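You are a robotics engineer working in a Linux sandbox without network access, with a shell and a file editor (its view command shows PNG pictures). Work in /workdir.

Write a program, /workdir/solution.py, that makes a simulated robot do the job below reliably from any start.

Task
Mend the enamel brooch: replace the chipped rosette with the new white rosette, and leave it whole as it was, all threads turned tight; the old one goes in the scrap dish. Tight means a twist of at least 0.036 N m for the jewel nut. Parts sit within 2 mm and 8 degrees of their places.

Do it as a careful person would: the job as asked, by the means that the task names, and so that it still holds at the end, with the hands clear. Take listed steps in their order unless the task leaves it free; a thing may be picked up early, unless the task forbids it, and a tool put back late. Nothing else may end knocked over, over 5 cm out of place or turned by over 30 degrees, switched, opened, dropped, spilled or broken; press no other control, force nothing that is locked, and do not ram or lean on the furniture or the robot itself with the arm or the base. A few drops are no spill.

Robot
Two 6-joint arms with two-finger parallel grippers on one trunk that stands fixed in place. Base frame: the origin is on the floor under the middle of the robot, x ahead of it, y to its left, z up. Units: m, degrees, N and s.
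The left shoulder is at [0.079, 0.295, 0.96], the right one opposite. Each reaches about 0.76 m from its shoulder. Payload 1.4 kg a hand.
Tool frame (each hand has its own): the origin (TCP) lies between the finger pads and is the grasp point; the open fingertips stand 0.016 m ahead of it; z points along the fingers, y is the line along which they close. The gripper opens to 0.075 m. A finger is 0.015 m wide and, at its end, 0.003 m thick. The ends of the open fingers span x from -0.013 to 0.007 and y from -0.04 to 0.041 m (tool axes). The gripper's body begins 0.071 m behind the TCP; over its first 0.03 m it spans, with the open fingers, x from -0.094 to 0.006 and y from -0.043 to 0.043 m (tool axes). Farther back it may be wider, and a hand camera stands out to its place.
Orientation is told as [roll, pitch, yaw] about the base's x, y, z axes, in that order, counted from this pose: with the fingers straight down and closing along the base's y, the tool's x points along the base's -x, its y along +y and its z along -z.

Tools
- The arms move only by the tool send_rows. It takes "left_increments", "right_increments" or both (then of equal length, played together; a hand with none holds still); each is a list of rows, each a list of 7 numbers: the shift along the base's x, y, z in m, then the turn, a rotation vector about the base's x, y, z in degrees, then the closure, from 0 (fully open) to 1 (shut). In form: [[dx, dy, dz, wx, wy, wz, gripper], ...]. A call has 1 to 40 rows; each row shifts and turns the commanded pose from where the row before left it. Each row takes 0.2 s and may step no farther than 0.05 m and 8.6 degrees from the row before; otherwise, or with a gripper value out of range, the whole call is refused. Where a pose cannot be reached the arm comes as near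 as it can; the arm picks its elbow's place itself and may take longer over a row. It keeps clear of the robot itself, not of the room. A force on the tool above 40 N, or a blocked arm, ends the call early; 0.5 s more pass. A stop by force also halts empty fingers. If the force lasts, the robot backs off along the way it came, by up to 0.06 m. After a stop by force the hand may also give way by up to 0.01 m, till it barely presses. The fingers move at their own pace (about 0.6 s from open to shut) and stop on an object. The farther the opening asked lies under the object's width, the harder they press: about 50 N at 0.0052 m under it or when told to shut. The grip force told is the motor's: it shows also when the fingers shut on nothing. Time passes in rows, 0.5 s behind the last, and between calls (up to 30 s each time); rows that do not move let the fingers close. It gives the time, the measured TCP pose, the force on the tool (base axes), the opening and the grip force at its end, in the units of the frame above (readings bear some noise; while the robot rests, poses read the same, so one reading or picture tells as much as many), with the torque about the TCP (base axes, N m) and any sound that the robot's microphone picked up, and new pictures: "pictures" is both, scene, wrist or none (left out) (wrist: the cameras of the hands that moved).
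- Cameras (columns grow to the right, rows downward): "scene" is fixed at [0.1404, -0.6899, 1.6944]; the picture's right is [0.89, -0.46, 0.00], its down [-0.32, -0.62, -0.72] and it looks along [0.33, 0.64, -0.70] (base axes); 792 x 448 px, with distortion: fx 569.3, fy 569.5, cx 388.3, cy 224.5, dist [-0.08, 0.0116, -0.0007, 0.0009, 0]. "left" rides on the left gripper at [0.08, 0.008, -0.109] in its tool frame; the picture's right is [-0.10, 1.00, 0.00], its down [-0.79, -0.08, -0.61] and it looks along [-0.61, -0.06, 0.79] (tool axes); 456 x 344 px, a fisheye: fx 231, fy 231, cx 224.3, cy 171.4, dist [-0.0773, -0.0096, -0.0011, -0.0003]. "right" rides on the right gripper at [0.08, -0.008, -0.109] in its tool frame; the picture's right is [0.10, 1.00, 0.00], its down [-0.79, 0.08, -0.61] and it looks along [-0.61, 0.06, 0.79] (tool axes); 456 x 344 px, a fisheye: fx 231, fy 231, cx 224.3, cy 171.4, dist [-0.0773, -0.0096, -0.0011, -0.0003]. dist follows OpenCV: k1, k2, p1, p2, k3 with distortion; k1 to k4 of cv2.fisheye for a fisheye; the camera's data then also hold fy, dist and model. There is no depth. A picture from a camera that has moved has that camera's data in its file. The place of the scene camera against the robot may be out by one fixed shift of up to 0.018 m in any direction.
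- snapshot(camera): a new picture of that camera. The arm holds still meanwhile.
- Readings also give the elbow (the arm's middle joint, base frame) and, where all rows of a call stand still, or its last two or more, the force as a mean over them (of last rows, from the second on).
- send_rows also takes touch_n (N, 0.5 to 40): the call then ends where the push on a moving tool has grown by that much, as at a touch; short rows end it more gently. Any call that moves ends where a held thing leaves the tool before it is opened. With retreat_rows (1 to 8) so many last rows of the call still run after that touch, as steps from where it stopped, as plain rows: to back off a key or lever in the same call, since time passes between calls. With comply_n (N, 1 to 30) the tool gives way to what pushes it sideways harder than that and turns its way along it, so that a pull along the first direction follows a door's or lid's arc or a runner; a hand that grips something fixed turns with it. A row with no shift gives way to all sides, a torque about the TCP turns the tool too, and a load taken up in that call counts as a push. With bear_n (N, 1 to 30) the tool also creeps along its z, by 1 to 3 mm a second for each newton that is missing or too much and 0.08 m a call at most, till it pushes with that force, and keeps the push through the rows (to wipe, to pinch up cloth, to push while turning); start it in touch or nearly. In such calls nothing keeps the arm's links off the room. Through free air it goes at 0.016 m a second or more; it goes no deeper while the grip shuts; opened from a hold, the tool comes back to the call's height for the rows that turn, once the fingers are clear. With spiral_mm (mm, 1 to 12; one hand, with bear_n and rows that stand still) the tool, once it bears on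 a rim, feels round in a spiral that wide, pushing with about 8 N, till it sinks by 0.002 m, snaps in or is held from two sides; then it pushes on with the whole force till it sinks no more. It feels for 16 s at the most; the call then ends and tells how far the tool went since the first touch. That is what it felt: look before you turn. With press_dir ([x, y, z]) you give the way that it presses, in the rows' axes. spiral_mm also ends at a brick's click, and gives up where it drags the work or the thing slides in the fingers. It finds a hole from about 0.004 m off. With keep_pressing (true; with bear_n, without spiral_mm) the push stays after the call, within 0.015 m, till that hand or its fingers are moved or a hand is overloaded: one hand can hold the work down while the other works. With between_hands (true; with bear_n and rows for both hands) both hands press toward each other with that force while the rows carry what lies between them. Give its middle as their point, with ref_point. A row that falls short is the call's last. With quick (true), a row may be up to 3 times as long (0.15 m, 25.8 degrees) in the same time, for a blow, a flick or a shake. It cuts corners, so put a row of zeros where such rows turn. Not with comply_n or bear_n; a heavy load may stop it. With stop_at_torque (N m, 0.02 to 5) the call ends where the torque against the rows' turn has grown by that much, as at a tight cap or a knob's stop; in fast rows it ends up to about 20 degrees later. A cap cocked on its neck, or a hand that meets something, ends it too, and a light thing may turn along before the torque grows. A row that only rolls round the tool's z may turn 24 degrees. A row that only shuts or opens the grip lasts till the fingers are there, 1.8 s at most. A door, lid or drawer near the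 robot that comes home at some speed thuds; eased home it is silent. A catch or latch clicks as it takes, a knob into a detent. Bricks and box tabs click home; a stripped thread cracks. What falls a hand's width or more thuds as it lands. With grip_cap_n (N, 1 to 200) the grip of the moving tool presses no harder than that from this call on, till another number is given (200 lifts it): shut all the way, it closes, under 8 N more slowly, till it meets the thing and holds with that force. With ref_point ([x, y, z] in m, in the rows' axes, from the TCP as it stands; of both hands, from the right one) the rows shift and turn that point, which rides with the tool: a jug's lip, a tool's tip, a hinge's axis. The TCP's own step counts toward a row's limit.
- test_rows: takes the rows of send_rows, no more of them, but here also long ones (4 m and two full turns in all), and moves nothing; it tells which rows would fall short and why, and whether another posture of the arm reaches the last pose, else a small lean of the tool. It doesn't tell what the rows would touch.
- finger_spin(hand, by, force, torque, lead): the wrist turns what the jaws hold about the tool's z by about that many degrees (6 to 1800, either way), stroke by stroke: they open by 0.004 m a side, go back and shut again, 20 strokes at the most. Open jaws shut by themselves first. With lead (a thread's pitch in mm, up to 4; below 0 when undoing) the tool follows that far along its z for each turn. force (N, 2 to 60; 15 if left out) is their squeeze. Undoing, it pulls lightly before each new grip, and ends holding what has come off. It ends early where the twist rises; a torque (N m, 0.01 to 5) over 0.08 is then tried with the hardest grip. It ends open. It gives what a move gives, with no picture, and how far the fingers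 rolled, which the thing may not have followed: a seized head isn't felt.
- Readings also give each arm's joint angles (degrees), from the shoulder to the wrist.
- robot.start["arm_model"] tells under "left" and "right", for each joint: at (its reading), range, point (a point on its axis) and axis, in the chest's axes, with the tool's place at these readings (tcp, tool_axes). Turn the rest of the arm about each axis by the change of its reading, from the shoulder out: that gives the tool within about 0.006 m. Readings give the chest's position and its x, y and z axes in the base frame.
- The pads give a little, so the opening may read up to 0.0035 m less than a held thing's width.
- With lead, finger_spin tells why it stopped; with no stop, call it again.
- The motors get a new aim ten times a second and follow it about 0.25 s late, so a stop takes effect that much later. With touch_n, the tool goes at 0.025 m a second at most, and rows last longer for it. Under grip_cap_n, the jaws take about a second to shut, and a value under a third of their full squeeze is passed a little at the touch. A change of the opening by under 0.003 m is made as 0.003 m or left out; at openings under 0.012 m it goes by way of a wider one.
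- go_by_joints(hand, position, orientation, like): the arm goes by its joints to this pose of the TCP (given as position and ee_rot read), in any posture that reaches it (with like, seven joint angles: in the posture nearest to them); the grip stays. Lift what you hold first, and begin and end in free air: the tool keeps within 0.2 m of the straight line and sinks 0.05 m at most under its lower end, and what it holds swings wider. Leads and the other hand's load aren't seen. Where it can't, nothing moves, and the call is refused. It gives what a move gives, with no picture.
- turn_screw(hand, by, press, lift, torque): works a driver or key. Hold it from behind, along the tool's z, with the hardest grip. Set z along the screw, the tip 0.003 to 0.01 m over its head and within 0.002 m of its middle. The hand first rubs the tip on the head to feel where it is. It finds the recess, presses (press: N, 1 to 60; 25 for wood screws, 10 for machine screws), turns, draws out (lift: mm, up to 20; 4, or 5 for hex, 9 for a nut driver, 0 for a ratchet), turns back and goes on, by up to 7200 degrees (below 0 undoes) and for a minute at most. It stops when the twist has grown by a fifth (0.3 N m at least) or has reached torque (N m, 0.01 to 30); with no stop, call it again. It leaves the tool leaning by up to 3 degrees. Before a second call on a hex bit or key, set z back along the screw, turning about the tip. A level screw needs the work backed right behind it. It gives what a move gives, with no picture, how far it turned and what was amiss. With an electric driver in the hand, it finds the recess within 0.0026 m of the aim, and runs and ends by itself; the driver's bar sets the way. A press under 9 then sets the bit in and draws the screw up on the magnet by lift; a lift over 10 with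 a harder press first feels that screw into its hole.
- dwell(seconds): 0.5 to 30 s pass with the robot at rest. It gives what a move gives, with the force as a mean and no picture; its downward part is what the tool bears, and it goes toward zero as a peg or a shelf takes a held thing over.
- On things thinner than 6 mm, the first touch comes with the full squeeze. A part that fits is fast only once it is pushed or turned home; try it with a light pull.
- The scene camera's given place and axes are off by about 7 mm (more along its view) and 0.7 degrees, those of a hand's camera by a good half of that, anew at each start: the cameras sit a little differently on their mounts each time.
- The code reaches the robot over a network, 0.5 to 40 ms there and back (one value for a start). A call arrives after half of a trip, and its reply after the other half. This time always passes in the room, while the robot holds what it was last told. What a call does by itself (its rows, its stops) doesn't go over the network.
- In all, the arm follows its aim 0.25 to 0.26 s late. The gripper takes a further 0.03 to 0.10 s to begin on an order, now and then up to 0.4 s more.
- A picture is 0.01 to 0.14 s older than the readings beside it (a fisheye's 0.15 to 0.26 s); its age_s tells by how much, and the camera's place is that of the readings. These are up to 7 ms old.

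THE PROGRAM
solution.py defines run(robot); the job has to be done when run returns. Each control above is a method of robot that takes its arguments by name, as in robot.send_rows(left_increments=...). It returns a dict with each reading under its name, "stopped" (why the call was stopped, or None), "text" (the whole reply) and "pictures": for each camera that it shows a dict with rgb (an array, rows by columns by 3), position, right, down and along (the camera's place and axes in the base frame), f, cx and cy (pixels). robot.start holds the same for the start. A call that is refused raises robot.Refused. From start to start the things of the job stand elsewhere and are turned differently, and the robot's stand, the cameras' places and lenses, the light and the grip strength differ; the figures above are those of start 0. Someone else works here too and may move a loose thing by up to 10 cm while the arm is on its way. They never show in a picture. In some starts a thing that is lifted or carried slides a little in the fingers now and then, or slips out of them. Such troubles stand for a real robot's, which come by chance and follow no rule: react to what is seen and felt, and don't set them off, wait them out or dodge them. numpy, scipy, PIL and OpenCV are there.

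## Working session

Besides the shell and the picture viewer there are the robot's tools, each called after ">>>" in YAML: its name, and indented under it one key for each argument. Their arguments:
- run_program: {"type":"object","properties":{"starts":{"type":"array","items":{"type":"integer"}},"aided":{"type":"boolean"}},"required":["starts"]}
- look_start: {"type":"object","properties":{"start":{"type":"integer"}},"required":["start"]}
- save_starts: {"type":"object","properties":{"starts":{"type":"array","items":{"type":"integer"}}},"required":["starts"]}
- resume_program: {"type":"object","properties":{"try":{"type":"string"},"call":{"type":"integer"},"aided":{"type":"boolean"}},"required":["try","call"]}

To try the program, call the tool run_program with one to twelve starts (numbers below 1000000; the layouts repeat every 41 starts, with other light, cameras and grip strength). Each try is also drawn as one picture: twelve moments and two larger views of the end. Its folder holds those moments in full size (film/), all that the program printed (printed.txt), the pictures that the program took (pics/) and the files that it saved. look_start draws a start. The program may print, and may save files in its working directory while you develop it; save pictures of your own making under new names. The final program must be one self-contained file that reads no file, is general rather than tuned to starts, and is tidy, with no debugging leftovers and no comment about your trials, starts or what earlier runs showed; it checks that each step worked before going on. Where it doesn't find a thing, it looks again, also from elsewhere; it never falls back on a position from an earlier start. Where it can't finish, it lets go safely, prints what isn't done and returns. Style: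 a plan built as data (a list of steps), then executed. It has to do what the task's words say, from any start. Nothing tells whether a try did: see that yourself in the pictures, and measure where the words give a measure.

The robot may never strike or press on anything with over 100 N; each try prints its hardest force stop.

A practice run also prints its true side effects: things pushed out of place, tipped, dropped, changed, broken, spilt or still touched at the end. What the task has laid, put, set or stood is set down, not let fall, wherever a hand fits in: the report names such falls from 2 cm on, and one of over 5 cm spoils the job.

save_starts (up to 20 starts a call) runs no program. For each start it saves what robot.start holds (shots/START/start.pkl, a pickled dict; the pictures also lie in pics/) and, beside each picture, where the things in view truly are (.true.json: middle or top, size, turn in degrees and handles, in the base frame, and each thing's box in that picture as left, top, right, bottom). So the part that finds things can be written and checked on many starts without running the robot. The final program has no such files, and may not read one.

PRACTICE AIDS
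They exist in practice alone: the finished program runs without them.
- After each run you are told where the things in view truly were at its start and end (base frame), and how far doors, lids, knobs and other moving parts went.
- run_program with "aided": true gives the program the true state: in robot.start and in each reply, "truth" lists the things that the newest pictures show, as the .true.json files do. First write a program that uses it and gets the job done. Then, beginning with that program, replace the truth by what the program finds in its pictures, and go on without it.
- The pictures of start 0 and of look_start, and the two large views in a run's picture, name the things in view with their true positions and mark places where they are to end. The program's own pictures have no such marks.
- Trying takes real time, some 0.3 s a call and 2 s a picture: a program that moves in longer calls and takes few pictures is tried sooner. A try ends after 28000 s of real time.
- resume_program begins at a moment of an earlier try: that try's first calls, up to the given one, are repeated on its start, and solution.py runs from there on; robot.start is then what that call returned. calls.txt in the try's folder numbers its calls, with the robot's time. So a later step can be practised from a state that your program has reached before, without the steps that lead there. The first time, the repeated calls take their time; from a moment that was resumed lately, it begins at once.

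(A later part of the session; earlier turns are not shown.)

```bash
cd /workdir && cat src/e_parts.py src/z_dev.py build.sh sm.sh seg.sh
```

```text
# ---------------------------------------------------------------- what the things look like

GREY, WOOD = (.33, .33, .33), (.41, .34, .25)       # shares of red, green and blue
CELL = .002
GRID = np.stack(np.meshgrid(np.arange(-.2, .14, CELL), np.arange(-.35, .35, CELL), indexing="ij"), -1)


def top_view(picture, image, z, covered):
    """An image as seen from above on the plane at height z, and which of its cells truly show."""
    pixels = picture.project(picture.camera, np.dstack([GRID, np.full(GRID.shape[:2], z)]))
    return picture.sample(image, pixels, cv2.INTER_LINEAR), picture.shows(pixels, covered).astype(np.float32)


def mean_over(region, top, seen):
    """The mean of what shows in this region round each cell, and the share of the region that shows."""
    region = region.astype(np.float32) / region.sum()
    total, share = (cv2.filter2D(a, -1, region, borderType=cv2.BORDER_CONSTANT) for a in (top * seen, seen))
    return total / np.maximum(share, .05), share


def patch(half):
    return np.stack(np.meshgrid(*[np.arange(-int(half / CELL), int(half / CELL) + 1) * CELL] * 2, indexing="ij"), -1)


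class Shape:
    """A thing with an outline. Its frame has the origin under its middle."""

    radius = height = face = 0.         # `face` is the height of its coloured surface
    period = 360.                       # the turn after which it looks the same
    mix = (1, 0, -1)                    # a colour mix that rises across its outline
    tint, least_tint = mix, 0           # a colour mix in which it stands out from other things
    colour = GREY

    def edges(self, eye):
        """Points of the outline, the direction in which the colour mix rises, and the edge's direction."""
        raise NotImplementedError

    def corners(self):
        rim = 1.05 * self.radius * ring(np.arange(10) * np.pi / 5)
        return np.vstack([rim, rim + self.height * UP])

    def fit(self, picture, guess, sigma, covered, reach=4):
        """Refines a pose on the outline. Gives the pose and the share of the edge points that agree."""
        image, T, swell = picture.rgb @ np.array(self.mix, np.float32), guess, 0.
        prior = np.diag(1 / np.r_[sigma[:3], np.radians(sigma[3:]), .4] ** 2) * .5 ** 2
        for reach, scale in ((reach, reach / 2), (3, 1), (2, .6), (2, .4), (1.5, .3)):
            camera = inv(T) @ picture.camera
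            points, rising, along = self.edges(camera[:3, 3])
            uv, n = picture.edge_normals(camera, points, rising, along)
            seen = picture.shows(uv, covered)
            if seen.sum() < 8:
                return guess, 0.
            r, rise = peaks(*picture.slopes(image, uv[seen] + swell * n[seen], n[seen], reach))
            good = rise > 10
            A = np.c_[-picture.jacobian(camera, points[seen], n[seen]), np.ones(len(r))]
            weights = good * rise ** 2 / (rise ** 2 + 20 ** 2)
            x, _ = robust_step(A, r, weights, scale, prior, np.r_[untwist(inv(guess) @ T), swell])
            T, swell = T @ twist(x[:6]), swell + x[6]
        agree = good & (np.abs(r - A @ x) < .8) & (abs(swell) < 1.2)
        picture.dbg = (uv[seen], n[seen], r, agree, swell)
        return T, agree.sum() / max(seen.sum(), .4 * len(seen))

    def fit_any_turn(self, picture, guess, sigma, covered):
        turns = np.array([0, .25, -.25, .5]) * self.period if self.period < 360 else [0]
        fits = [self.fit(picture, guess @ turn("z", angle), sigma, covered, 5) for angle in turns]
        return max(fits, key=lambda found: found[1])

    def has_colour(self, picture, T):
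        """Whether what shows inside the outline is more like this thing than like wood or the mat."""
        points = self.edges(apply(inv(T), picture.camera[:3, 3]))[0]
        points[:, :2] *= 1 - .0025 / self.radius
        pixels = picture.project(picture.camera, apply(T, points))
        rgb = picture.sample(picture.rgb, pixels[None])[0][picture.shows(pixels)].sum(0)
        own, wood, grey = np.linalg.norm(rgb / (rgb.sum() + 1) - np.array([self.colour, WOOD, GREY]), axis=1)
        return own < wood and own < grey + .04

    def likely_places(self, picture, covered, count=5):
        """Rays from the camera toward the spots that have most nearly this thing's colour and size."""
        top, seen = top_view(picture, picture.rgb @ np.array(self.tint, np.float32), self.face + .004, covered)
        r = np.linalg.norm(patch(self.radius + .012), axis=-1)
        inside, share = mean_over(r < .9 * self.radius, top, seen)
        score = (inside - mean_over((r > self.radius + .002) & (r < self.radius + .011), top, seen)[0]) * (share > .6)
        for _ in range(count):
            best = np.unravel_index(np.argmax(score), score.shape)
            if score[best] > self.least_tint:
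                yield np.r_[GRID[best], self.face + .004] - picture.camera[:3, 3]
            score[np.linalg.norm(GRID - GRID[best], axis=-1) < self.radius + .004] = 0


class Rosette(Shape):
    height, face, least_tint = .0056, .0037, 15

    def __init__(self, radius, petals, mix, tint, colour):
        self.radius, self.petals, self.period = radius, petals, 360 / petals
        self.mix, self.tint, self.colour = mix, tint, colour
        self.middle = radius / (1 + np.sin(np.pi / petals))     # of the round end of a petal

    def edges(self, eye):
        petal, angle = np.meshgrid(np.arange(self.petals) * 2 * np.pi / self.petals, np.linspace(-1.35, 1.35, 9))
        u = ring((petal + angle).ravel())
        points = self.middle * ring(petal.ravel()) + (self.radius - self.middle - .0006) * u + self.face * UP
        return points, -u, np.cross(UP, u)


class Nut(Shape):
    """The nut, told by its red jewel."""

    radius, height, face = .007, .0125, .009
    mix, tint, least_tint, colour = (1, -1.8, .6), (1, -1.3, 0), 35, (.58, .21, .21)
    circles = np.array([[.0059, .0077], [.0034, .0125]])        # radius and height

    def edges(self, eye):
        u = ring(np.arange(28) * np.pi / 14)
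        rings = self.circles[:, :1, None] * u + self.circles[:, 1:, None] * UP
        shadow = eye + (rings - eye) * eye[2] / (eye[2] - rings[..., 2:])
        return rings[np.argmax((shadow * u).sum(-1), 0), np.arange(len(u))], -u, np.cross(UP, u)


class Back(Shape):
    """The brooch's back, told by its two leaves. Its origin is where the first rosette lies."""

    mix = (-.6, 1, -.4)
    leaf = np.array([[-.0155, .005], [-.0252, .0063], [-.0343, .0147], [-.0393, .0276], [-.0257, .0267],
                     [-.0142, .0208], [-.0105, .0125]])

    def edges(self, eye):
        t = np.linspace(.15, .85, 5)[:, None, None]
        a, b = self.leaf[:-1], self.leaf[1:]
        points = np.c_[(a + t * (b - a)).reshape(-1, 2), np.full(5 * len(a), -.001)]
        along = np.c_[np.tile(unit(b - a), (5, 1)), np.zeros(5 * len(a))]
        return [np.vstack([v, v * [1, -1, 1]]) for v in (points, np.cross(along, UP), along)]

    def corners(self):
        half = np.c_[np.vstack([self.leaf, [[.006, .016], [.016, .006]]]), np.zeros(len(self.leaf) + 2)]
        return np.vstack([half, half * [1, -1, 1]])


class Dish(Shape):
    half, height, floor = np.array([.05, .055]), .018, .004

    def corners(self):
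        return np.array([[x * self.half[0], y * self.half[1], z]
                         for x in (-1, 1) for y in (-1, 1) for z in (0, self.height)])

    def find(self, picture, covered):
        """The likeliest pose of the shiny dish, whose rim is busy and whose floor is plain, and its score."""
        grey = np.log(cv2.GaussianBlur(picture.rgb[..., 1], (0, 0), .6) + 20)
        top, seen = top_view(picture, grey, .009, grow(picture.warmth() > .2, 2) & ~covered)
        seen, bare = (cv2.erode(a, np.ones((3, 3))) for a in (seen, top_view(picture, grey, .009, covered)[1]))
        slope = [cv2.Sobel(top, cv2.CV_32F, *d) / 8 * bare for d in ((0, 1), (1, 0))]
        busy = np.minimum(np.hypot(*slope), .08)
        best = (0, None)
        for yaw in range(-90, 90, 6):
            axes = turn("z", yaw)[:2, :2]
            u = patch(.08) @ axes
            floor, share = mean_over((np.abs(u) < self.half - .018).all(-1), busy, seen)
            score = (share > .4) * 1.
            for k in (0, 1):
                across = np.minimum(np.abs(slope[0] * axes[0, k] + slope[1] * axes[1, k]), .08).astype(np.float32)
                for s in (1, -1):
                    side = (np.abs(s * u[..., k] - self.half[k] + .003) < .0045) & (np.abs(u[..., 1 - k]) < .043)
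                    rim, share = mean_over(side, across, seen)
                    score *= np.where(share > .3, np.maximum(rim - floor, 0), .006) ** .25
            cell = np.unravel_index(np.argmax(score), score.shape)
            best = max(best, (score[cell], shift(*GRID[cell]) @ turn("z", yaw)), key=lambda b: b[0])
        return best[1], best[0]


WHITE = Rosette(.029, 8, (0, .2, .8), (0, .2, .8), GREY)
PINK = Rosette(.0219, 6, (.5, -1, .5), (.3, -1, .7), (.49, .21, .3))
YELLOW = Rosette(.0148, 6, (0, 1, -1), (-.3, 1, -.9), (.49, .4, .11))
NUT, BACK, DISH = Nut(), Back(), Dish()


# ---- development only
import pickle as _pickle, time as _time, traceback as _tb, os as _os, copy as _copy
import builtins as _b
_DEV = [None]
def print(*a, **k):
    if _DEV[0]: _b.print(*a, file=_DEV[0], **k); _DEV[0].flush()
    if not _DEV[0] or str(a[0]).startswith(('Setback', 'Stopped', 'The brooch', 'real')): _b.print(*a, **k)
class Logged:
    def __init__(s, robot):
        s._r = robot; s.Refused = robot.Refused; s.old = []
        if globals().get('RESUME'):
            s.old = _pickle.load(open('/workdir/runs/%s/log.pkl' % RESUME[0], 'rb'))[:RESUME[1] + 1]
        s.start = s.old[0][2] if s.old else robot.start
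        s.log = [('start', None, s.start)]; s.last = s.start
    def __getattr__(s, name):
        def f(**k):
            if len(s.log) < len(s.old):
                n, kk, o = s.old[len(s.log)]
                assert n == name, ('replay differs', len(s.log), n, name)
                if kk != k: print('REPLAY ARGS DIFFER', len(s.log))
                s.log.append((n, kk, o)); s.last = o
                if len(s.log) == len(s.old): print('---- live from here')
                if isinstance(o, str): raise s.Refused(o)
                return o
            try: o = getattr(s._r, name)(**k)
            except s.Refused as e:
                s.log.append((name, k, str(e))); print('REFUSED', e); raise
            if o.get('stopped'): print(len(s.log), 'STOPPED', o['stopped'])
            for l in o['text'].split('\n'):
                if l and not l.startswith(('left', 'right', 'chest', 'time', 'picture')) and name != 'snapshot': print('   TEXT', len(s.log), l[:200])
            s.log.append((name, k, o)); s.last = o
            return o
        return f
NOTES = []; STATES = {}
class Until(Exception): pass
def until(n):
    if len(ROBOT.log) - 1 >= n: raise Until
def mark(*a, **k): NOTES.append((len(ROBOT.log) - 1, a, k))
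def tr(*names):
    o = [o for _, _, o in ROBOT.log if isinstance(o, dict) and o.get('truth')]
    if not o: return ''
    b = np.array([t for t in ROBOT.start['truth'] if t['name'] == 'brooch board'][0]['centre']) - [0, 0, .007]
    return ' | '.join('%s %s y%d t%s' % (t['name'].split()[-1 if t['name'].startswith(('brooch', 'scrap')) else 0], np.round((t['centre'] - b) * 1e3).astype(int), t.get('yaw'), t.get('tilt'))
                      for n in names for t in o[-1]['truth'] if t['name'].startswith(n) and 'centre' in t)
def log(*a):
    if 'ROBOT' in globals(): print(len(ROBOT.log) - 1, *[np.round(x, 2) if isinstance(x, (float, tuple)) else x for x in a], '\n      ' + tr(*WATCH) if a[0] in ('=====', 'pushed', 'slide', 'pull', 'over post', 'laid', 'RECOVER', 'tight?', 'awry', 'awry loose', 'awry turned') and tr(*WATCH) else '')
WATCH = ('jewel', 'yellow', 'pink', 'chipped', 'new', 'brooch back', 'brooch board', 'scrap')
def log_look(m, ok):
    a, p = m.arm, m.picture
    mark('look', camera=p.camera, mount=a.mount, tag='', things={k: None if t.pose is None else t.pose.copy() for k, t in m.things.items()}, held=m.held and m.held.name)
    log('look', ok, '%.2f' % p.share, 'tip', a.tip * 1e3, 'tilt %.1f yaw %.1f open %.1f' % (180 - tilt_of(a.tool), hand_yaw(a.tool), a.opening * 1e3), 'jump', p.jump[:3] * 1e3 if ok else '')
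def log_fit(m, t, T, share):
    if T is not None: log('     fit', t.name, T[:3, 3] * 1e3, 'yaw %.1f tilt %.1f share %.3f' % (yaw_of(T), tilt_of(T), share), *(('in hand', (apply(inv(m.arm.tool), T[:3, 3]) - TIP) * 1e3) if t is m.held else ()))
def log_align(m, T, point): log('     miss', m.arm.miss(T, point) * [1e3, 1e3, 1e3, 1, 1, 1])
def log_turn(m, angle, gone):
    a = m.arm; r = a.reading; s = a.side
    log('TURN %.1f gone %.1f screwed %.0f' % (angle, gone, m.screwed), 'tip', a.tip * 1e3, 'F', np.array(r[s + '_ft_force']), 'T', np.array(r[s + '_wrist_torque']), 'open %.1f grip %.1f' % (a.opening * 1e3, r[s + '_grip_force']), 'cmd-q', a.command - a.bias - a.q, r['stopped'])
def _dump(m):
    plain = lambda o, skip: {k: _copy.deepcopy(v) for k, v in o.__dict__.items() if k not in skip}
    return dict(m=plain(m, ('robot', 'arm', 'things', 'back', 'nut', 'dish', 'held', 'picture')), held=m.held and m.held.name,
                arm=plain(m.arm, ('robot', 'finger_pictures')), things={k: plain(t, ('shape',)) for k, t in m.things.items()},
                picture=m.picture and plain(m.picture, ()))
def _load(m, s):
    m.__dict__.update(s['m']); m.held = s['held'] and m.things[s['held']]
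    m.arm = Arm(m.robot, s['arm']['side']); m.arm.__dict__.update(s['arm'])
    for k, t in s['things'].items(): m.things[k].__dict__.update(t)
    if s['picture']: m.picture = Picture.__new__(Picture); m.picture.__dict__.update(s['picture'])
_carry, _recover, _count = Mender.carry_out, Mender.recover, [0]
def _carry_out(m, action, *a):
    i = _count[0]; _count[0] += 1
    if globals().get('JUMP'):
        S = _pickle.load(open('/workdir/runs/%s/states.pkl' % JUMP[0], 'rb'))[JUMP[1]]
        if i < S['index']: return
        if i == S['index']:
            ROBOT.log = _pickle.load(open('/workdir/runs/%s/log.pkl' % JUMP[0], 'rb'))[:JUMP[1] + 1]; ROBOT.start = ROBOT.log[0][2]; _load(m, S)
            if globals().get('EXPERIMENT'): EXPERIMENT(m); raise Until
    if m.arm: STATES[len(ROBOT.log) - 1] = dict(_dump(m), index=i)
    log('=====', action.__name__, *a)
    if globals().get('LAST') is not None and i > LAST: raise Until
    return _carry(m, action, *a)
def _rec(m):
    log('RECOVER'); _recover(m)
Mender.carry_out, Mender.recover = _carry_out, _rec
_run = run
def run(robot):
    global ROBOT
    _DEV[0] = open('dev.txt', 'w'); ROBOT = Logged(robot); t = _time.time()
    np.set_printoptions(precision=2, suppress=True, linewidth=200)
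    try: _run(ROBOT)
    except Until: pass
    finally:
        _pickle.dump(ROBOT.log, open('log.pkl', 'wb')); _pickle.dump(NOTES, open('notes.pkl', 'wb')); _pickle.dump(STATES, open('states.pkl', 'wb'))
        print('real', round(_time.time() - t), 'cpu', round(_time.process_time()), 'calls', len(ROBOT.log))
#!/bin/bash
cd /workdir; cat src/[a-y]_*.py "$@" src/z_dev.py > solution.py; cat src/[a-y]_*.py > lib.py; python3 -m py_compile solution.py
#!/bin/bash
# sm.sh RUNNUMBER [pattern]
for d in /workdir/runs/$1_start*; do echo "#### $(basename $d)"; grep -E "${2:-=====|Setback|touch|strokes|pull|take|STOPPED|Stopped|mended|laid|tight|awry|real|Error|pushed}" $(ls $d/dev.txt $d/printed.txt 2>/dev/null | head -1) | grep -v "^      " | sed -e 's/ \+/ /g' -e 's/===== /=/' | cut -c1-${3:-90} | tr '\n' ';'; echo; done
#!/bin/bash
# seg.sh RUN from to [grep -v pattern]
awk -v a=$2 -v b=$3 '{ if ($1 ~ /^[0-9]+$/) n=$1; if (n>=a && n<=b) print }' $(ls /workdir/runs/$1/dev.txt /workdir/runs/$1/printed.txt 2>/dev/null | head -1) | grep -vE "${4:-XXXX}" | sed -E -e 's/ +/ /g' -e 's/\[ /[/g' -e 's/ \| board.*//' | cut -c1-${5:-150}
```

```bash
cd /workdir && sed -n 1,430p src/f_job.py
```

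```text
# ---------------------------------------------------------------- the hand among the things

SEAT = .027                 # height of the brooch's disc, on which the stack lies
TOP = .049                  # height of the post's end
LEAD_IN = .0016             # how far the nut goes on before its thread takes
THREAD = 2160.              # the nut's turn from there until it is tight
PITCH = .0006
SAFE = .072                 # fingertips at this height clear everything on the board
SQUEEZE = 15.               # newtons; at this grip the nut slips in the fingers at twice the twist asked for
HARD_SQUEEZE = 40.          # for undoing the tight nut
TWIST = .05                 # N m at which the nut counts as tight
PLAY = .0017                # how far the brooch may stand from the middle of its holder
AWRY = 3.5                  # how far a rosette may be turned from its place
FINGER_HALF_WIDTH = .0065
SEEK = [(0, 0), (0, 0), (.0011, 0), (-.0011, 0), (0, .0011), (0, -.0011)]      # aims for a hole over the post
LEANS = (0, 6, 10, 14, 18)
CAMERA_BODY = np.array([[x, y, z] for x in (.06, .1) for y in (-.03, 0, .03) for z in (-.1, -.125)])
HOLDER = [((0, 0), .034), ((-.029, .019), .013), ((-.029, -.019), .013)]    # discs that cover block and leaves

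LYING = np.array([.002, .002, .0002, .5, .5, 6])        # how far a pose may be from where it was last seen
IN_HAND = np.array([.002, .002, .0003, 1, 1, 8])
ANYWHERE = np.array([.004, .004, .0003, 1, 1, 12])


class Thing:
    def __init__(self, name, shape, level=None):
        self.name, self.shape = name, shape
        self.level = level              # its place in the brooch's stack
        self.pose = None                # on the board, as last seen
        self.on_post = False
        self.angle = None               # of its petals on the finished brooch

    @property
    def place(self):
        return self.pose[:3, 3]

    @property
    def seat(self):
        return SEAT + self.level * WHITE.height

    def stand(self, T, z):
        """Notes it as standing level at height z, where T has it."""
        self.pose = shift(*T[:2, 3], z) @ turn("z", yaw_of(T))


def hand_points(opening):
    """Points all over both fingers and round the camera, in the tool's frame."""
    t = np.linspace(0, 1, 6)[:, None, None, None]
    points = np.vstack([(b[None, :, None] * t + b[None, None, :] * (1 - t)).reshape(-1, 3) for b in FINGER_BODIES])
    points = np.unique(points, axis=0) + [0, opening / 2, 0]
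    return np.vstack([points, points * [1, -1, 1], CAMERA_BODY])


class Mender:
    def __init__(self, robot):
        self.robot, self.arm, self.picture = robot, None, None
        self.things = {thing.name: thing for thing in (
            Thing("back", BACK), Thing("chipped rosette", WHITE, 0), Thing("new rosette", WHITE, 0),
            Thing("pink rosette", PINK, 1), Thing("yellow rosette", YELLOW, 2), Thing("jewel nut", NUT, 3),
            Thing("dish", DISH))}
        self.back, self.nut, self.dish = (self.things[name] for name in ("back", "jewel nut", "dish"))
        self.held = self.grasp = self.in_hand = None    # the thing, its pose in the tool when taken, and now
        self.unseen = 0                                 # pictures in a row that did not show it
        self.screwed = THREAD                           # how far the nut is turned on
        self.sink = 0.                                  # how much lower the fingertips are than they seem

    # -- seeing

    def cover(self, over=-1., but=()):
        """Pixels of the last picture that are covered by things higher than `over`."""
        mask = np.zeros(self.picture.hidden.shape, bool)
        for thing in self.things.values():
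            T = self.arm.tool @ self.in_hand if thing is self.held else thing.pose
            if T is not None and thing not in but and T[2, 3] > over:
                mask |= self.picture.outline(self.arm.tool @ self.arm.mount, apply(T, thing.shape.corners()))
        return grow(mask, 1)

    def look(self):
        """Takes a picture and updates the hand's pose, the brooch and what is held."""
        picture = self.picture = self.arm.snapshot()
        picture.covered = self.cover()
        found = self.arm.register(picture)
        if not found:
            self.arm.jostled()
            found = self.arm.register(picture)
        log_look(self, found)
        if not found:
            raise Setback("the board is not where it was")
        picture.balance(MAT_POINTS)
        if self.held:
            self.see_held()
        if self.back.pose is not None:
            self.see_back()

    def see_back(self):
        """Updates the brooch's place, and tells whether it shows seated in its holder."""
        T = self.see(self.back, self.back.pose)
        if T is None or np.abs(T[:2, 3]).max() > PLAY:
            return False
        self.back.stand(T, SEAT)
        for thing in self.stack():
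            thing.pose[:2, 3] = self.back.place[:2]
        return True

    def stack(self):
        return [thing for thing in self.things.values() if thing.on_post]

    def see(self, thing, guess, sigma=LYING):
        """Where a thing shows close to a guess, or None."""
        covered = self.cover(guess[2, 3] + (-.001 if thing is self.back else .001), [thing])
        T, share = thing.shape.fit(self.picture, guess, sigma, covered)
        log_fit(self, thing, T, share)
        return T if share > .6 else None

    def follow_up(self, thing):
        """Updates a standing thing's pose, and tells whether it still shows there."""
        T = self.see(thing, thing.pose)
        if T is not None:
            thing.stand(T, thing.place[2])
        return T is not None

    def see_held(self):
        tool = self.arm.tool
        T = self.see(self.held, tool @ self.grasp, IN_HAND)
        self.unseen = self.unseen + 1 if T is None else 0
        if T is not None:
            change = untwist(inv(tool @ self.in_hand) @ T)
            self.in_hand = self.in_hand @ twist(change * (1 if np.linalg.norm(change[:3]) > .0006 else .5))
        self.held.pose = tool @ self.in_hand

    def has_slid(self):
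        slide = inv(self.grasp) @ self.in_hand
        return self.unseen > 1 or np.linalg.norm(slide[:3, 3]) > .0018 or tilt_of(slide) > 4

    def search(self, thing):
        """Looks for a part anywhere in the last picture, the post included."""
        picture, shape, eye = self.picture, thing.shape, self.picture.camera[:3, 3]
        covered, best, thing.on_post = self.cover(but=[thing, self.dish]), (None, .7), False
        for ray in shape.likely_places(picture, covered):
            for z in {self.support(eye + ray), 0}:
                guess = shift(*(eye + ray * (z + shape.face - eye[2]) / ray[2])[:2], z)
                found = shape.fit_any_turn(picture, guess, ANYWHERE, covered)
                if abs(self.support(found[0][:3, 3]) - z) < .001 and shape.has_colour(picture, found[0]):
                    best = max(best, found, key=lambda f: f[1])
        if best[0] is None and thing.level == len(self.stack()):
            z = self.nut_height() if thing is self.nut else thing.seat
            T, share = shape.fit_any_turn(picture, shift(*self.back.place[:2], z), LYING, self.cover(z, [thing]))
            thing.on_post = share > .7 and self.is_centred(T) and shape.has_colour(picture, T)
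            best = (T, share) if thing.on_post else best
        if best[0] is None:
            return False
        yaw = 0 if thing.pose is None else yaw_of(thing.pose)
        thing.pose = shift(*best[0][:3, 3]) @ turn("z", yaw + wrap(yaw_of(best[0]) - yaw, shape.period))
        log_fit(self, thing, thing.pose, best[1])
        return True

    def is_centred(self, T, within=.002):
        return np.linalg.norm((T[:3, 3] - self.back.place)[:2]) < within

    def measure_stack(self):
        """Looks at the brooch from above, and notes where its parts lie and how they are turned."""
        self.travel(self.over_brooch(SAFE))
        self.look()
        if not self.see_back():
            raise Setback("the brooch is not to be seen in its holder")
        for thing in self.stack():
            covered = self.cover(thing.seat + .001)
            thing.stand(thing.pose, thing.place[2] if thing is self.nut else thing.seat)
            T, share = thing.shape.fit_any_turn(self.picture, thing.pose, LYING * [.5, .5, 1, 1, 1, 2], covered)
            log_fit(self, thing, T, share)
            if share < .5:
                raise Setback(f"the {thing.name} is not to be seen on the brooch")
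            thing.stand(T, thing.place[2])

    def awry(self, thing):
        """The turn that would bring a rosette back to the way it lay on the brooch."""
        return wrap(thing.angle + yaw_of(self.back.pose) - yaw_of(thing.pose), thing.shape.period)

    def support(self, point):
        """The height of what a small thing at this place lies on."""
        if np.linalg.norm(PEGS - point[:2], axis=1).min() < PEG_RADIUS:
            return PEG_HEIGHT
        if self.dish.pose is not None and (np.abs(apply(inv(self.dish.pose), point)[:2]) < DISH.half).all():
            return DISH.floor
        return 0. if (np.abs(point[:2]) < BOARD).all() else -.009

    def lookouts(self, near=(0, 0)):
        """Poses from which the board is seen well, the one nearest to a place first."""
        spots = [(min(near[0], 0) - .03, .7 * near[1], .11), (-.05, 0, .16), (-.05, -.1, .13), (-.05, .1, .13),
                 (.03, .06, .12), (.03, -.06, .12), (-.12, 0, .13)]
        for spot in map(np.array, spots):
            for lean in (0, 10, 20, 30):
                target = grip_pose(spot, self.arm.heading(spot) / 2, lean)
                if self.arm.ease([target]) > 15:
                    yield target
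                    break

    def views(self, thing):
        """Offers the last picture, then new ones from one lookout after another."""
        yield
        for target in self.lookouts((0, 0) if thing.pose is None else thing.place[:2]):
            self.travel(target)
            self.look()
            yield

    def find_board(self):
        """Finds the board anew from above."""
        for target in self.lookouts():
            self.travel(target)
            picture = self.picture = self.arm.snapshot()
            if self.arm.relocate(picture):
                picture.balance(MAT_POINTS)
                return
        raise Trouble("the brooch board is not to be seen")

    def find(self, thing):
        """Makes sure where a loose part is, looking from several places if need be."""
        for _ in self.views(thing):
            if thing.pose is not None and self.stands(thing) and self.follow_up(thing) or self.search(thing):
                return
        raise Trouble(f"the {thing.name} is not to be seen")

    def stands(self, thing):
        return thing.on_post or abs(thing.place[2] - self.support(thing.place)) < .001

    def find_dish(self):
        """Makes sure where the dish is; a faint match will do if it bears out the known place."""
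        best = (None, .025)
        for _ in self.views(self.dish):
            T, score = DISH.find(self.picture, self.cover(but=[self.dish]))
            log_fit(self, self.dish, T, score)
            if .02 < score < .045 and self.dish.pose is not None and np.linalg.norm(T[:3, 3] - self.dish.place) < .012:
                return
            best = max(best, (T, score), key=lambda f: f[1])
            if score >= .045:
                break
        if best[0] is None:
            raise Trouble("the scrap dish is not to be seen")
        self.dish.pose = best[0]

    # -- choosing grips and places

    def grip_at(self, T, yaw, lean):
        """The tool's pose for gripping a thing at T, with the fingers' lowest corner just above its foot."""
        return grip_pose(T[:3, 3] + UP * (.0012 + self.sink + FINGER_HALF_WIDTH * np.sin(np.radians(lean))), yaw, lean)

    def over_brooch(self, height):
        """The tool's pose with the fingertips at this height over the post, as upright as is easy."""
        targets = [grip_pose(height * UP, 0, lean) for lean in LEANS]
        return next((target for target in targets if self.arm.ease([target]) > 22), targets[-1])

    def span(self, thing):
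        """The opening with which the fingers go round a thing."""
        return min(2 * thing.shape.radius + .016, OPENING)

    def obstacles(self, but):
        """Middle, radius and height of cylinders that cover all on the board except the dish and one thing."""
        found = [(peg, PEG_RADIUS, PEG_HEIGHT) for peg in PEGS]
        found += [(middle, radius, SEAT) for middle, radius in HOLDER] + [((0, 0), .003, TOP)]
        return found + [(t.place[:2], t.shape.radius + .002, t.place[2] + t.shape.height) for t in self.things.values()
                        if t.pose is not None and t not in (but, self.back, self.dish, self.held)]

    def room(self, tool, opening, but):
        """How far the hand at this pose keeps from the other things on the board."""
        points = apply(tool, hand_points(opening))
        gaps = [np.maximum(np.linalg.norm(points[:, :2] - middle, axis=1) - radius, points[:, 2] - top)
                for middle, radius, top in self.obstacles(but)]
        in_dish = apply(inv(self.dish.pose), points)
        to_rim = np.abs((np.abs(in_dish[:, :2]) - DISH.half + .003).max(1)) - .003
        gaps.append(np.maximum(to_rim, in_dish[:, 2] - DISH.height))
        return min(np.min(gaps), apply(tool, CAMERA_BODY)[:, 2].min())

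    def gap_round(self, T, thing):
        """How far a thing at T keeps from all others and from the mat's border."""
        gaps = [np.linalg.norm(T[:2, 3] - middle) - radius for middle, radius, _ in self.obstacles(thing)]
        gaps.append((np.abs(apply(inv(self.dish.pose), T[:3, 3])[:2]) - DISH.half).max())
        gaps.append((MAT - np.abs(T[:2, 3])).min() + .008)
        return min(gaps) - thing.shape.radius

    def choose_grip(self, thing, goal, leans):
        """Hand yaw and lean for taking a thing between two petals each side, and for bringing it to a goal."""
        shape, choices = thing.shape, []
        step, first = (15, 0) if shape is NUT else (shape.period, yaw_of(thing.pose) + shape.period / 2 - 90)
        for yaw in wrap(first + np.arange(0, 360, step)):
            for lean in leans:
                tool = self.grip_at(thing.pose, yaw, lean)
                tools = [tool] + ([] if goal is None else [goal @ inv(thing.pose) @ tool])
                ease = self.arm.ease(tools + [shift(z=.04) @ t for t in tools])
                if ease > 3:
                    room = 1 if thing.on_post else self.room(tool, self.span(thing), thing)
                    awry = sum(abs(wrap(hand_yaw(t) - self.arm.heading(t[:3, 3]) / 2)) for t in tools) / len(tools)
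                    choices.append((lean + awry / 6 + max(28 - ease, 0) + max(.005 - room, 0) * 6000, yaw, lean))
        if not choices:
            raise Trouble(f"the {thing.name} is out of the arm's reach")
        return min(choices)[1:]

    def free_spot(self, thing, tool_for):
        """A pose on the mat for a thing, with room for the fingers and within easy reach of tool_for(pose)."""
        for spin in (0, 45, -45, 90, -90):
            choices = []
            for x, y in product(np.arange(-.075, .07, .015), np.arange(-.21, .211, .015)):
                spot = shift(x, y, 0) @ turn("z", yaw_of(thing.pose) + spin)
                room = self.gap_round(spot, thing)
                room = min(room, self.room(tool_for(spot), self.span(thing), thing)) if room > .004 else 0
                if room > .004:
                    choices.append((np.hypot(x, y) + 6 * max(.018 - room, 0), spot))
            best = (np.inf, None)
            for cost, spot in sorted(choices, key=lambda c: c[0]):
                if cost < best[0]:
                    ease = self.arm.ease([tool_for(spot), shift(z=SAFE) @ tool_for(spot)])
                    best = min(best, (cost + .006 * max(32 - ease, 0) if ease > 12 else np.inf, spot), key=lambda b: b[0])
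            if best[1] is not None:
                return best[1]
        raise Trouble(f"there is no free spot for the {thing.name}")

    def dish_spot(self):
        """The pose for the held rosette in the dish, tilted no more than the arm's reach demands."""
        thing, choices = self.held, []
        ahead = self.arm.heading(self.dish.place)
        for tilt in range(0, 31, 5):
            for yaw in range(-180, 180, 15):
                lift = DISH.floor + (thing.shape.radius + .003) * np.sin(np.radians(tilt))
                spot = shift(*self.dish.place[:2], lift) @ turn("z", ahead) @ turn("y", -tilt) @ turn("z", yaw)
                tool = self.carrying(spot)
                ease = self.arm.ease([tool, shift(z=SAFE) @ tool])
                if ease > 3:
                    room = self.room(tool, self.arm.opening + .008, thing)
                    awry = abs(wrap(hand_yaw(tool) - ahead / 2))
                    choices.append((tilt + awry / 10 + max(20 - ease, 0) + max(.008 - room, 0) * 3000, spot))
        if not choices:
            raise Trouble("the dish is out of the arm's reach")
        return min(choices, key=lambda c: c[0])[1]

    # -- moving

    def check_grip(self):
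        if self.held and self.arm.opening < 1.5 * self.held.shape.radius:
            name, self.held = self.held.name, None
            raise Setback(f"the {name} slipped out of the fingers")

    def rise(self):
        """Lifts the hand clear, drawing it in a little where the arm would have to stretch too far."""
        arm = self.arm
        if arm.tip[2] < SAFE - .006:
            inward, up = -ring(np.radians(arm.heading(arm.tip))), (SAFE - arm.tip[2]) * UP
            targets = [shift(*up + way * inward) @ arm.tool for way in np.arange(0, .03, .003)]
            arm.go(next((target for target in targets if arm.ease([target]) > 5), targets[0]), .008)
        self.check_grip()

    def withdraw(self):
        """Takes the lifted hand to the highest lookout."""
        self.arm.go(max(self.lookouts(), key=lambda target: target[2, 3], default=self.arm.tool))

    def travel(self, target):
        """Goes to a pose, over the top of everything unless it is straight above or below."""
        arm, there = self.arm, apply(target, TIP)
        if np.linalg.norm((there - arm.tip)[:2]) > .008 or abs(wrap(hand_yaw(target) - hand_yaw(arm.tool))) > 10:
            self.rise()
            if there[2] < SAFE - .006:
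                arm.go(shift(z=SAFE - there[2]) @ target)
                self.check_grip()
                self.look()
        arm.go(target, .02 if there[2] > SAFE - .006 else .008)
        self.check_grip()

    def align(self, goal, across, height, watch=None, rounds=7):
        """Looks and nudges in turn until the tool is at goal(), which follows what the pictures show."""
        point = self.in_hand[:3, 3] if self.held else TIP
        for _ in range(rounds):
            self.look()
            if watch and not self.follow_up(watch) and not watch.on_post:
                raise Setback(f"the {watch.name} is not where it was")
            log_align(self, goal(), point)
            if self.arm.is_near(goal(), across, height, point=point):
                return
            self.arm.creep(goal(), .7 * across, .7 * height, point=point, tries=4)
            self.check_grip()
        if not self.arm.is_near(goal(), 2 * across, 2 * height, 3, point):
            raise Setback("the hand does not get to its place")

    def close_on(self, thing, squeeze=SQUEEZE):
        self.arm.shut(squeeze)
        self.arm.jostled()
        if not 1.65 * thing.shape.radius < self.arm.opening < 2 * thing.shape.radius + .002:
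            self.arm.set_opening(self.span(thing))
            raise Setback(f"the fingers missed the {thing.name}")

    def hold(self, thing):
        """Notes how the thing, which still stands on its support, sits between the shut fingers."""
        self.look()
        T = self.see(thing, thing.pose, LYING * [1, 1, 1, 1, 1, 2])
        if T is not None:
            thing.stand(T, thing.place[2])
        self.held, self.unseen, thing.on_post = thing, 0, False
        self.grasp = self.in_hand = inv(self.arm.tool) @ thing.pose

    def grip(self, thing, goal=None, leans=LEANS):
        """Takes hold of a thing that has been found."""
        arm = self.arm
        yaw, lean = self.choose_grip(thing, goal, leans)
        log("take", thing.name, yaw, lean)
        turned = yaw_of(thing.pose)

        def grip():
            return self.grip_at(thing.pose, yaw + (yaw_of(thing.pose) - turned) * (thing is not self.nut), lean)

        hover = shift(z=thing.shape.height + .008)
        self.rise()
        arm.set_opening(self.span(thing))
        self.travel(shift(z=.004) @ hover @ grip())
        self.align(lambda: hover @ grip(), .002, .003, thing)
        arm.creep(shift(z=.002) @ grip(), .001, .001)
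        self.align(grip, .0008, .0006, thing)
        self.close_on(thing)
        self.hold(thing)

    def take(self, thing, goal=None, leans=LEANS):
        """Grips a thing and lifts it clear."""
        threaded = thing.on_post
        self.grip(thing, goal, leans)
        if threaded:
            self.slide_to(TOP + .004)
        self.rise()

    def carrying(self, T):
        """The tool's pose at which the held thing is at T."""
        return T @ inv(self.in_hand)

    def along_post(self, z, yaw=None, aside=(0, 0)):
        """The tool's pose at which the held thing is level on the post's axis, at this height."""
```

```bash
cd /workdir && sed -n 431,860p src/f_job.py
```

```text
        yaw = yaw_of(self.arm.tool @ self.in_hand) if yaw is None else yaw
        return self.carrying(shift(*(self.back.place[:2] + aside), z) @ turn("z", yaw))

    def push(self, target, across=.0007, tries=3):
        """Nudges the held thing toward a tool pose, as far as it goes, and looks."""
        self.arm.creep(target, across, .0006, point=self.in_hand[:3, 3], free=False, stride=.003, tries=tries)
        self.check_grip()
        self.arm.jostled()
        self.look()

    def slide_to(self, z):
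        """Slides the held thing along the post in short stretches, keeping it centred."""
        for _ in range(8):
            now = self.held.place[2]
            if abs(z - now) < .0008 or now > z > TOP:
                break
            self.push(self.along_post(now + np.clip(z - now, -.008, .008)))
            log("slide", self.held.place * 1e3)

    def release(self):
        thing, self.held = self.held, None
        self.arm.set_opening(min(self.arm.opening + .012, OPENING))
        self.arm.jostled()
        return thing

    def set_down(self, T):
        """Lowers the held thing to the pose T until it stands, and lets go."""
        self.travel(shift(z=.016) @ self.carrying(T))
        self.align(lambda: shift(z=.006) @ self.carrying(T), .002, .002)
        self.push(shift(z=-.0005) @ self.carrying(T), .002)
        thing = self.release()
        thing.stand(thing.pose, self.support(thing.place))
        self.rise()
        self.look()

    def offer(self, yaw, aside, above, depth):
        """Centres the held thing's hole a little above the post's end, and pushes it down by up to `depth`."""
        self.align(lambda: self.along_post(TOP + above, yaw, aside), .0005, .001)
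        log("over post", aside)
        if self.has_slid():
            raise Setback(f"the {self.held.name} has slid in the fingers")
        self.push(self.along_post(TOP - depth, yaw, aside), .0006, 2)
        log("pushed", self.held.place * 1e3)

    def meet_post(self, yaw):
        """Gets the held rosette onto the end of the post."""
        self.travel(self.along_post(TOP + .02, yaw))
        for aside in SEEK:
            self.offer(yaw, aside, .002, .004)
            if self.is_centred(self.held.pose) and self.held.place[2] < TOP - .0018:
                return
            self.arm.creep(self.along_post(TOP + .002, yaw), .001, .001, point=self.in_hand[:3, 3], free=False)
        raise Setback(f"the {self.held.name} does not go on the post")

    def turn_rosette(self, thing, lead):
        """Turns a rosette on the post to `lead` degrees short of its place; those above it go along."""
        angle = self.awry(thing) + lead
        self.grip(thing, turn("z", angle) @ thing.pose)
        for _ in range(int(abs(angle) / 2) + 5):
            left = self.awry(thing) + lead
            if abs(left) < 1:
                break
            self.push(self.along_post(thing.seat, yaw_of(thing.pose) + np.clip(left, -2.5, 2.5)), .0008)
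        self.leave_on_post()

    def recover(self):
        """After a setback: empties the hand, lifts it clear, and finds the board and the top of the stack again."""
        self.arm.send([self.arm.command] * 3)
        with suppress(Setback):
            self.check_grip()
        thing = self.held
        if thing:
            thing.pose = self.arm.tool @ self.in_hand
            if thing is self.nut and self.is_centred(thing.pose, .003) and thing.place[2] < TOP + .006:
                caught = not self.comes_off()
            else:
                caught = self.is_centred(thing.pose) and thing.place[2] < TOP - .001
            if caught:
                self.leave_on_post()
        else:
            self.arm.set_opening(min(self.arm.opening + .012 * (self.arm.closure == 1), OPENING))
        self.rise()
        self.find_board()
        if self.held:
            self.set_down(self.free_spot(thing, self.carrying))
        elif self.stack():
            self.find(self.stack()[-1])

    def leave_on_post(self):
        thing = self.release()
        z = self.nut_height() if thing is self.nut else thing.seat
        thing.pose, thing.on_post = shift(*self.back.place[:2], z) @ turn("z", yaw_of(thing.pose)), True

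    # -- the nut

    def nut_height(self):
        return TOP - LEAD_IN - PITCH * np.clip(self.screwed, 0, THREAD) / 360

    def stroke_range(self):
        """The lean and the two hand yaws between which the nut is turned."""
        middle, nut = self.arm.heading(self.back.place), shift(z=TOP)
        for ease, (lean, half) in product((25, 12), ((10, 90), (13, 75), (16, 70), (19, 60), (19, 45), (22, 45))):
            if self.arm.ease([self.grip_at(nut, yaw, lean) for yaw in middle + np.linspace(-half, half, 5)]) > ease:
                return lean, middle - half, middle + half
        raise Trouble("the nut is out of the arm's reach")

    def grip_nut(self, yaw, lean, squeeze=SQUEEZE):
        """Swings the open fingers round the nut to this yaw and shuts them on it."""
        def grip():
            return shift(z=-.0006) @ self.grip_at(self.nut.pose, yaw, lean)

        arm = self.arm
        arm.set_opening(.036)
        if np.linalg.norm(arm.miss(grip())[:3]) < .006:
            arm.go(grip(), free=False)
        else:
            self.travel(shift(z=.02) @ grip())
            self.align(lambda: shift(z=.014) @ grip(), .002, .003)
        self.align(grip, .0008, .0008)
        self.close_on(self.nut, squeeze)

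    def turn_nut(self, angle, rise=0., **options):
        """Turns the gripped nut about the post. Tells whether a rising twist ended the turn."""
        arm, axis, before = self.arm, shift(*self.back.place), hand_yaw(self.arm.tool)
        target = shift(z=rise) @ axis @ turn("z", angle) @ inv(axis) @ arm.tool
        try:
            arm.go(target, free=False, point=apply(inv(arm.tool), self.nut.place), **options)
        except Stopped as stop:
            if "torque" not in str(stop):
                raise
        arm.jostled()
        gone = angle / 2 + wrap(hand_yaw(arm.tool) - before - angle / 2)
        self.screwed -= gone
        self.nut.pose[2, 3] = self.nut_height()
        log_turn(self, angle, gone)
        return bool(arm.reading["stopped"])

    def comes_off(self):
        """Pulls the held nut up a little and tells whether the brooch stayed behind; if not, sets it back."""
        rosette, foot = self.things["pink rosette"], self.nut_height()
        spin, face = turn("z", yaw_of(rosette.pose)), rosette.shape.face * UP
        for lift, doubt in ((.0045, .0008), (.0065, 0)):
            self.push(self.along_post(foot + lift), .001)
            guesses = shift(z=rosette.seat) @ spin, shift(*self.nut.place + (rosette.seat - foot) * UP) @ spin
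            covered = self.cover(rosette.seat + .001)
            fits = [rosette.shape.fit_any_turn(self.picture, guess, ANYWHERE, covered) for guess in guesses]
            (T, share), eye = max(fits, key=lambda found: found[1]), self.picture.camera[:3, 3]
            sight = unit(apply(T, face) - eye)
            staying, hanging = (np.linalg.norm(np.cross(sight, apply(guess, face) - eye)) for guess in guesses)
            log("pull", (self.nut.place[2] - foot) * 1e3, staying * 1e3, hanging * 1e3, share)
            if share < .5 or hanging < staying - doubt:
                break
        else:
            if self.nut.place[2] > TOP + .001:
                return True
        self.push(self.along_post(foot - .0005), .001)
        return False

    def unscrew(self):
        """Turns the nut until it comes away in the fingers."""
        lean, low, high = self.stroke_range()
        stroke, middle = high - low, (high + low) / 2
        log("strokes", lean, low, high)
        while self.screwed > .6 * stroke:
            left = self.screwed - stroke / 2
            angle = left / np.ceil(left / stroke)
            self.grip_nut(middle - angle / 2, lean, HARD_SQUEEZE if self.screwed > THREAD - 90 else SQUEEZE)
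            self.turn_nut(angle)
        for _ in range(12):
            inward = stroke / 3 * (self.screwed <= 0)       # a nut that was pressed back has to take anew
            self.grip_nut(low + inward, lean)
            self.hold(self.nut)
            if inward:
                self.turn_nut(-inward)
            self.turn_nut(stroke, .0005)
            if self.comes_off():
                self.screwed = 0.
                return self.rise()
            self.leave_on_post()
        raise Trouble("the nut does not come off")

    def start_nut(self):
        """Takes the nut, sets it on the post and turns it until its thread holds."""
        lean, low, high = self.stroke_range()
        self.take(self.nut, leans=[lean])
        start = np.clip(0, low + 110, high)
        for aside in SEEK:
            yaw = yaw_of(self.nut.pose) + wrap(start - hand_yaw(self.arm.tool))
            self.travel(self.along_post(TOP + .02, yaw))
            self.screwed = 0.
            self.offer(yaw, aside, .0035, LEAD_IN + .001)
            self.turn_nut(low - start, -.001)
            if not self.comes_off():
                return self.leave_on_post()
        raise Setback("the nut's thread does not take")

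    def run_down(self):
        """Turns the nut on until, gripped anew, it resists at once with the twist that counts as tight."""
        lean, low, high = self.stroke_range()
        resisted = False
        while self.screwed < 2 * THREAD:
            before = self.screwed
            feel = {"stop_at_torque": TWIST} if before > THREAD - 600 else {}
            self.grip_nut(high, lean, SQUEEZE * (1.7 if before > THREAD + 300 else 1))
            resists = self.turn_nut(low - high, -.0005, **feel)
            log("tight?", resists, self.screwed)
            if resisted and resists and self.screwed - before < 45:
                self.screwed = THREAD
                return self.arm.set_opening(.036)
            resisted = resists
        raise Trouble("the nut does not get tight")

    def loosen(self):
        lean, low, high = self.stroke_range()
        self.grip_nut((low + high) / 2 - 40, lean, HARD_SQUEEZE)
        self.turn_nut(80)
        self.arm.set_opening(.036)

    # -- the steps

    def choose_arm(self):
        """Finds the board, in the first pictures or from further places, and parks the arm that is farther off."""
        left, right = arms = [Arm(self.robot, side) for side in ("left", "right")]
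        for seer, other, y in ((right, left, None), (left, right, None), (right, left, -.05), (right, left, -.3),
                               (left, right, .05), (left, right, .3)):
            if y is None:
                picture = seer.finger_pictures[0]
                picture.hide_hand(seer.mount, 8)
            else:
                other.park()
                seer.hover(.36, y)
                picture = seer.snapshot()
            if seer.find_board(picture):
                board = inv(seer.base)
                arm, idle = sorted(arms, key=lambda a: np.linalg.norm(a.pivots[0] - board[:3, 3]))
                idle.park()
                arm.start_tracking(inv(board))
                self.arm = arm
                return
        raise Trouble("the brooch board is not to be seen")

    def survey(self):
        """Measures the camera's place on the hand, the brooch as it is, and the loose things."""
        arm = self.arm
        self.withdraw()
        arm.calibrate()
        self.find_board()
        self.back.pose = shift(z=SEAT)
        for name in ("chipped rosette", "pink rosette", "yellow rosette", "jewel nut"):
            self.things[name].pose, self.things[name].on_post = shift(z=self.things[name].seat), True
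        for opening, height in ((.03, .09), (.05, SAFE)):
            arm.set_opening(opening)
            self.travel(self.over_brooch(height))
            arm.calibrate()
        self.measure_stack()
        for thing in self.stack():
            thing.angle = yaw_of(thing.pose) - yaw_of(self.back.pose)
        self.things["new rosette"].angle = self.things["chipped rosette"].angle
        self.find(self.things["new rosette"])
        self.find_dish()

    def feel_mat(self):
        """Touches the mat with the fingertips, to learn how low they truly reach."""
        arm, probe = self.arm, self.things["yellow rosette"]

        def tool_for(spot):
            return grip_pose(spot[:3, 3], arm.heading(spot[:3, 3]) / 2)

        target = tool_for(self.free_spot(probe, tool_for))
        arm.set_opening(2 * probe.shape.radius)
        self.travel(shift(z=.014) @ target)
        self.align(lambda: shift(z=.007) @ target, .003, .002)
        arm.creep(shift(z=-.004) @ target, .003, .001, free=False, stride=.002, tries=1)
        arm.jostled()
        self.look()
        log("touch", arm.tip[2] * 1e3, 180 - tilt_of(arm.tool), np.array(arm.reading[arm.side + "_ft_force"]))
        self.sink = np.clip(arm.tip[2], .001, .0035)
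        self.rise()

    def lift_off(self, thing):
        if thing is self.nut:
            self.unscrew()
        else:
            self.take(thing)

    def lay_aside(self, name):
        thing = self.things[name]
        if not thing.on_post:
            self.find(thing)
        if thing.on_post:
            self.lift_off(thing)
            self.set_down(self.free_spot(thing, self.carrying))
            self.find(thing)
        if thing.on_post:
            raise Setback(f"the {name} is still on the post")

    def scrap(self, name):
        thing = self.things[name]
        if not thing.on_post:
            self.find(thing)
        if not self.in_dish(thing):
            self.find_dish()
            self.take(thing)
            for _ in range(3):
                was = self.dish.place
                self.travel(shift(z=SAFE) @ self.carrying(self.dish_spot()))
                self.look()
                self.find_dish()
                if np.linalg.norm(self.dish.place - was) < .012:
                    break
            self.set_down(self.dish_spot())
        self.find(thing)
        self.find_dish()
        if not self.in_dish(thing):
            raise Setback(f"the {name} is not in the dish")

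    def in_dish(self, thing):
        return (np.abs(apply(inv(self.dish.pose), thing.place)[:2]) < DISH.half - .02).all()

    def thread_on(self, name):
        """Lays a rosette on the post, a little short of its place, as the nut will drag it along."""
        thing = self.things[name]
        self.find(thing)
        if not thing.on_post:
            yaw = yaw_of(thing.pose) + self.awry(thing) + 4 + thing.level
            self.take(thing, shift(z=thing.seat) @ turn("z", yaw))
            self.meet_post(yaw)
            self.slide_to(thing.seat)
            self.leave_on_post()
            self.rise()
            self.look()
        thing.on_post = self.follow_up(thing) and self.is_centred(thing.pose)
        log("laid", thing.on_post, (thing.place - self.back.place) * 1e3, self.awry(thing))
        if not thing.on_post:
            raise Setback(f"the {name} does not sit on the post")

    def screw_on(self, name):
        self.find(self.nut)
        if not self.nut.on_post:
            self.start_nut()

    def tighten(self, name):
        """Turns the nut tight. Where that drags rosettes round, eases it off again and turns them back."""
        self.screw_on(name)
        rosettes = self.stack()[:-1]
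        for _ in range(5):
            self.run_down()
            self.measure_stack()
            log("awry", np.array([self.awry(thing) for thing in rosettes]))
            if all(abs(self.awry(thing)) < AWRY for thing in rosettes):
                return
            self.loosen()
            self.measure_stack()
            log("awry loose", np.array([self.awry(thing) for thing in rosettes]))
            for thing in rosettes:
                if abs(self.awry(thing) + 1.5) > 1.7:
                    self.turn_rosette(thing, 1.5)
                    self.measure_stack()
                    log("awry turned", np.array([self.awry(thing) for thing in rosettes]))
        self.run_down()

    def inspect(self):
        self.measure_stack()
        self.withdraw()
        for thing in self.stack():
            if not self.is_centred(thing.pose) or thing is not self.nut and abs(self.awry(thing)) > 2 * AWRY:
                raise Setback(f"the {thing.name} is not in its place")

    # -- running the steps

    def carry_out(self, action, *arguments):
        """Does one step, starting it afresh after each setback."""
        for attempt in range(ATTEMPTS):
            try:
                if attempt and self.arm:
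                    self.recover()
                return action(self, *arguments)
            except Setback as setback:
                reason = str(setback)
                print(f"Setback: {reason}")
        raise Trouble(reason)

    def give_up(self):
        """Sets down what is held, by feel if it cannot be done by sight, and lifts the hand clear."""
        with suppress(Trouble, self.robot.Refused):
            self.recover()
        if self.held:
            with suppress(Trouble, self.robot.Refused):
                self.arm.go(shift(z=-self.arm.tip[2]) @ self.arm.tool, .004, free=False, touch_n=8)
        with suppress(Trouble, self.robot.Refused):
            self.release()
            self.rise()


ATTEMPTS = 6
PLAN = [
    ("find the board", Mender.choose_arm),
    ("measure the brooch and find the new rosette and the dish", Mender.survey),
    ("feel the mat", Mender.feel_mat),
    ("unscrew the jewel nut and lay it aside", Mender.lay_aside, "jewel nut"),
    ("lay the yellow rosette aside", Mender.lay_aside, "yellow rosette"),
    ("lay the pink rosette aside", Mender.lay_aside, "pink rosette"),
    ("put the chipped rosette in the scrap dish", Mender.scrap, "chipped rosette"),
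    ("put the new rosette on the post", Mender.thread_on, "new rosette"),
    ("put the pink rosette on the post", Mender.thread_on, "pink rosette"),
    ("put the yellow rosette on the post", Mender.thread_on, "yellow rosette"),
    ("start the jewel nut on its thread", Mender.screw_on, "jewel nut"),
    ("turn the jewel nut tight", Mender.tighten, "jewel nut"),
    ("check the brooch and take the hand clear", Mender.inspect),
]


def run(robot):
    mender = Mender(robot)
    for index, (_, *step) in enumerate(PLAN):
        try:
            mender.carry_out(*step)
        except (Trouble, robot.Refused) as trouble:
            if mender.arm:
                mender.give_up()
            print(f"Stopped, as {trouble}. Not done: " + "; ".join(title for title, *_ in PLAN[index:]) + ".")
            return
    print("The brooch is mended.")
```

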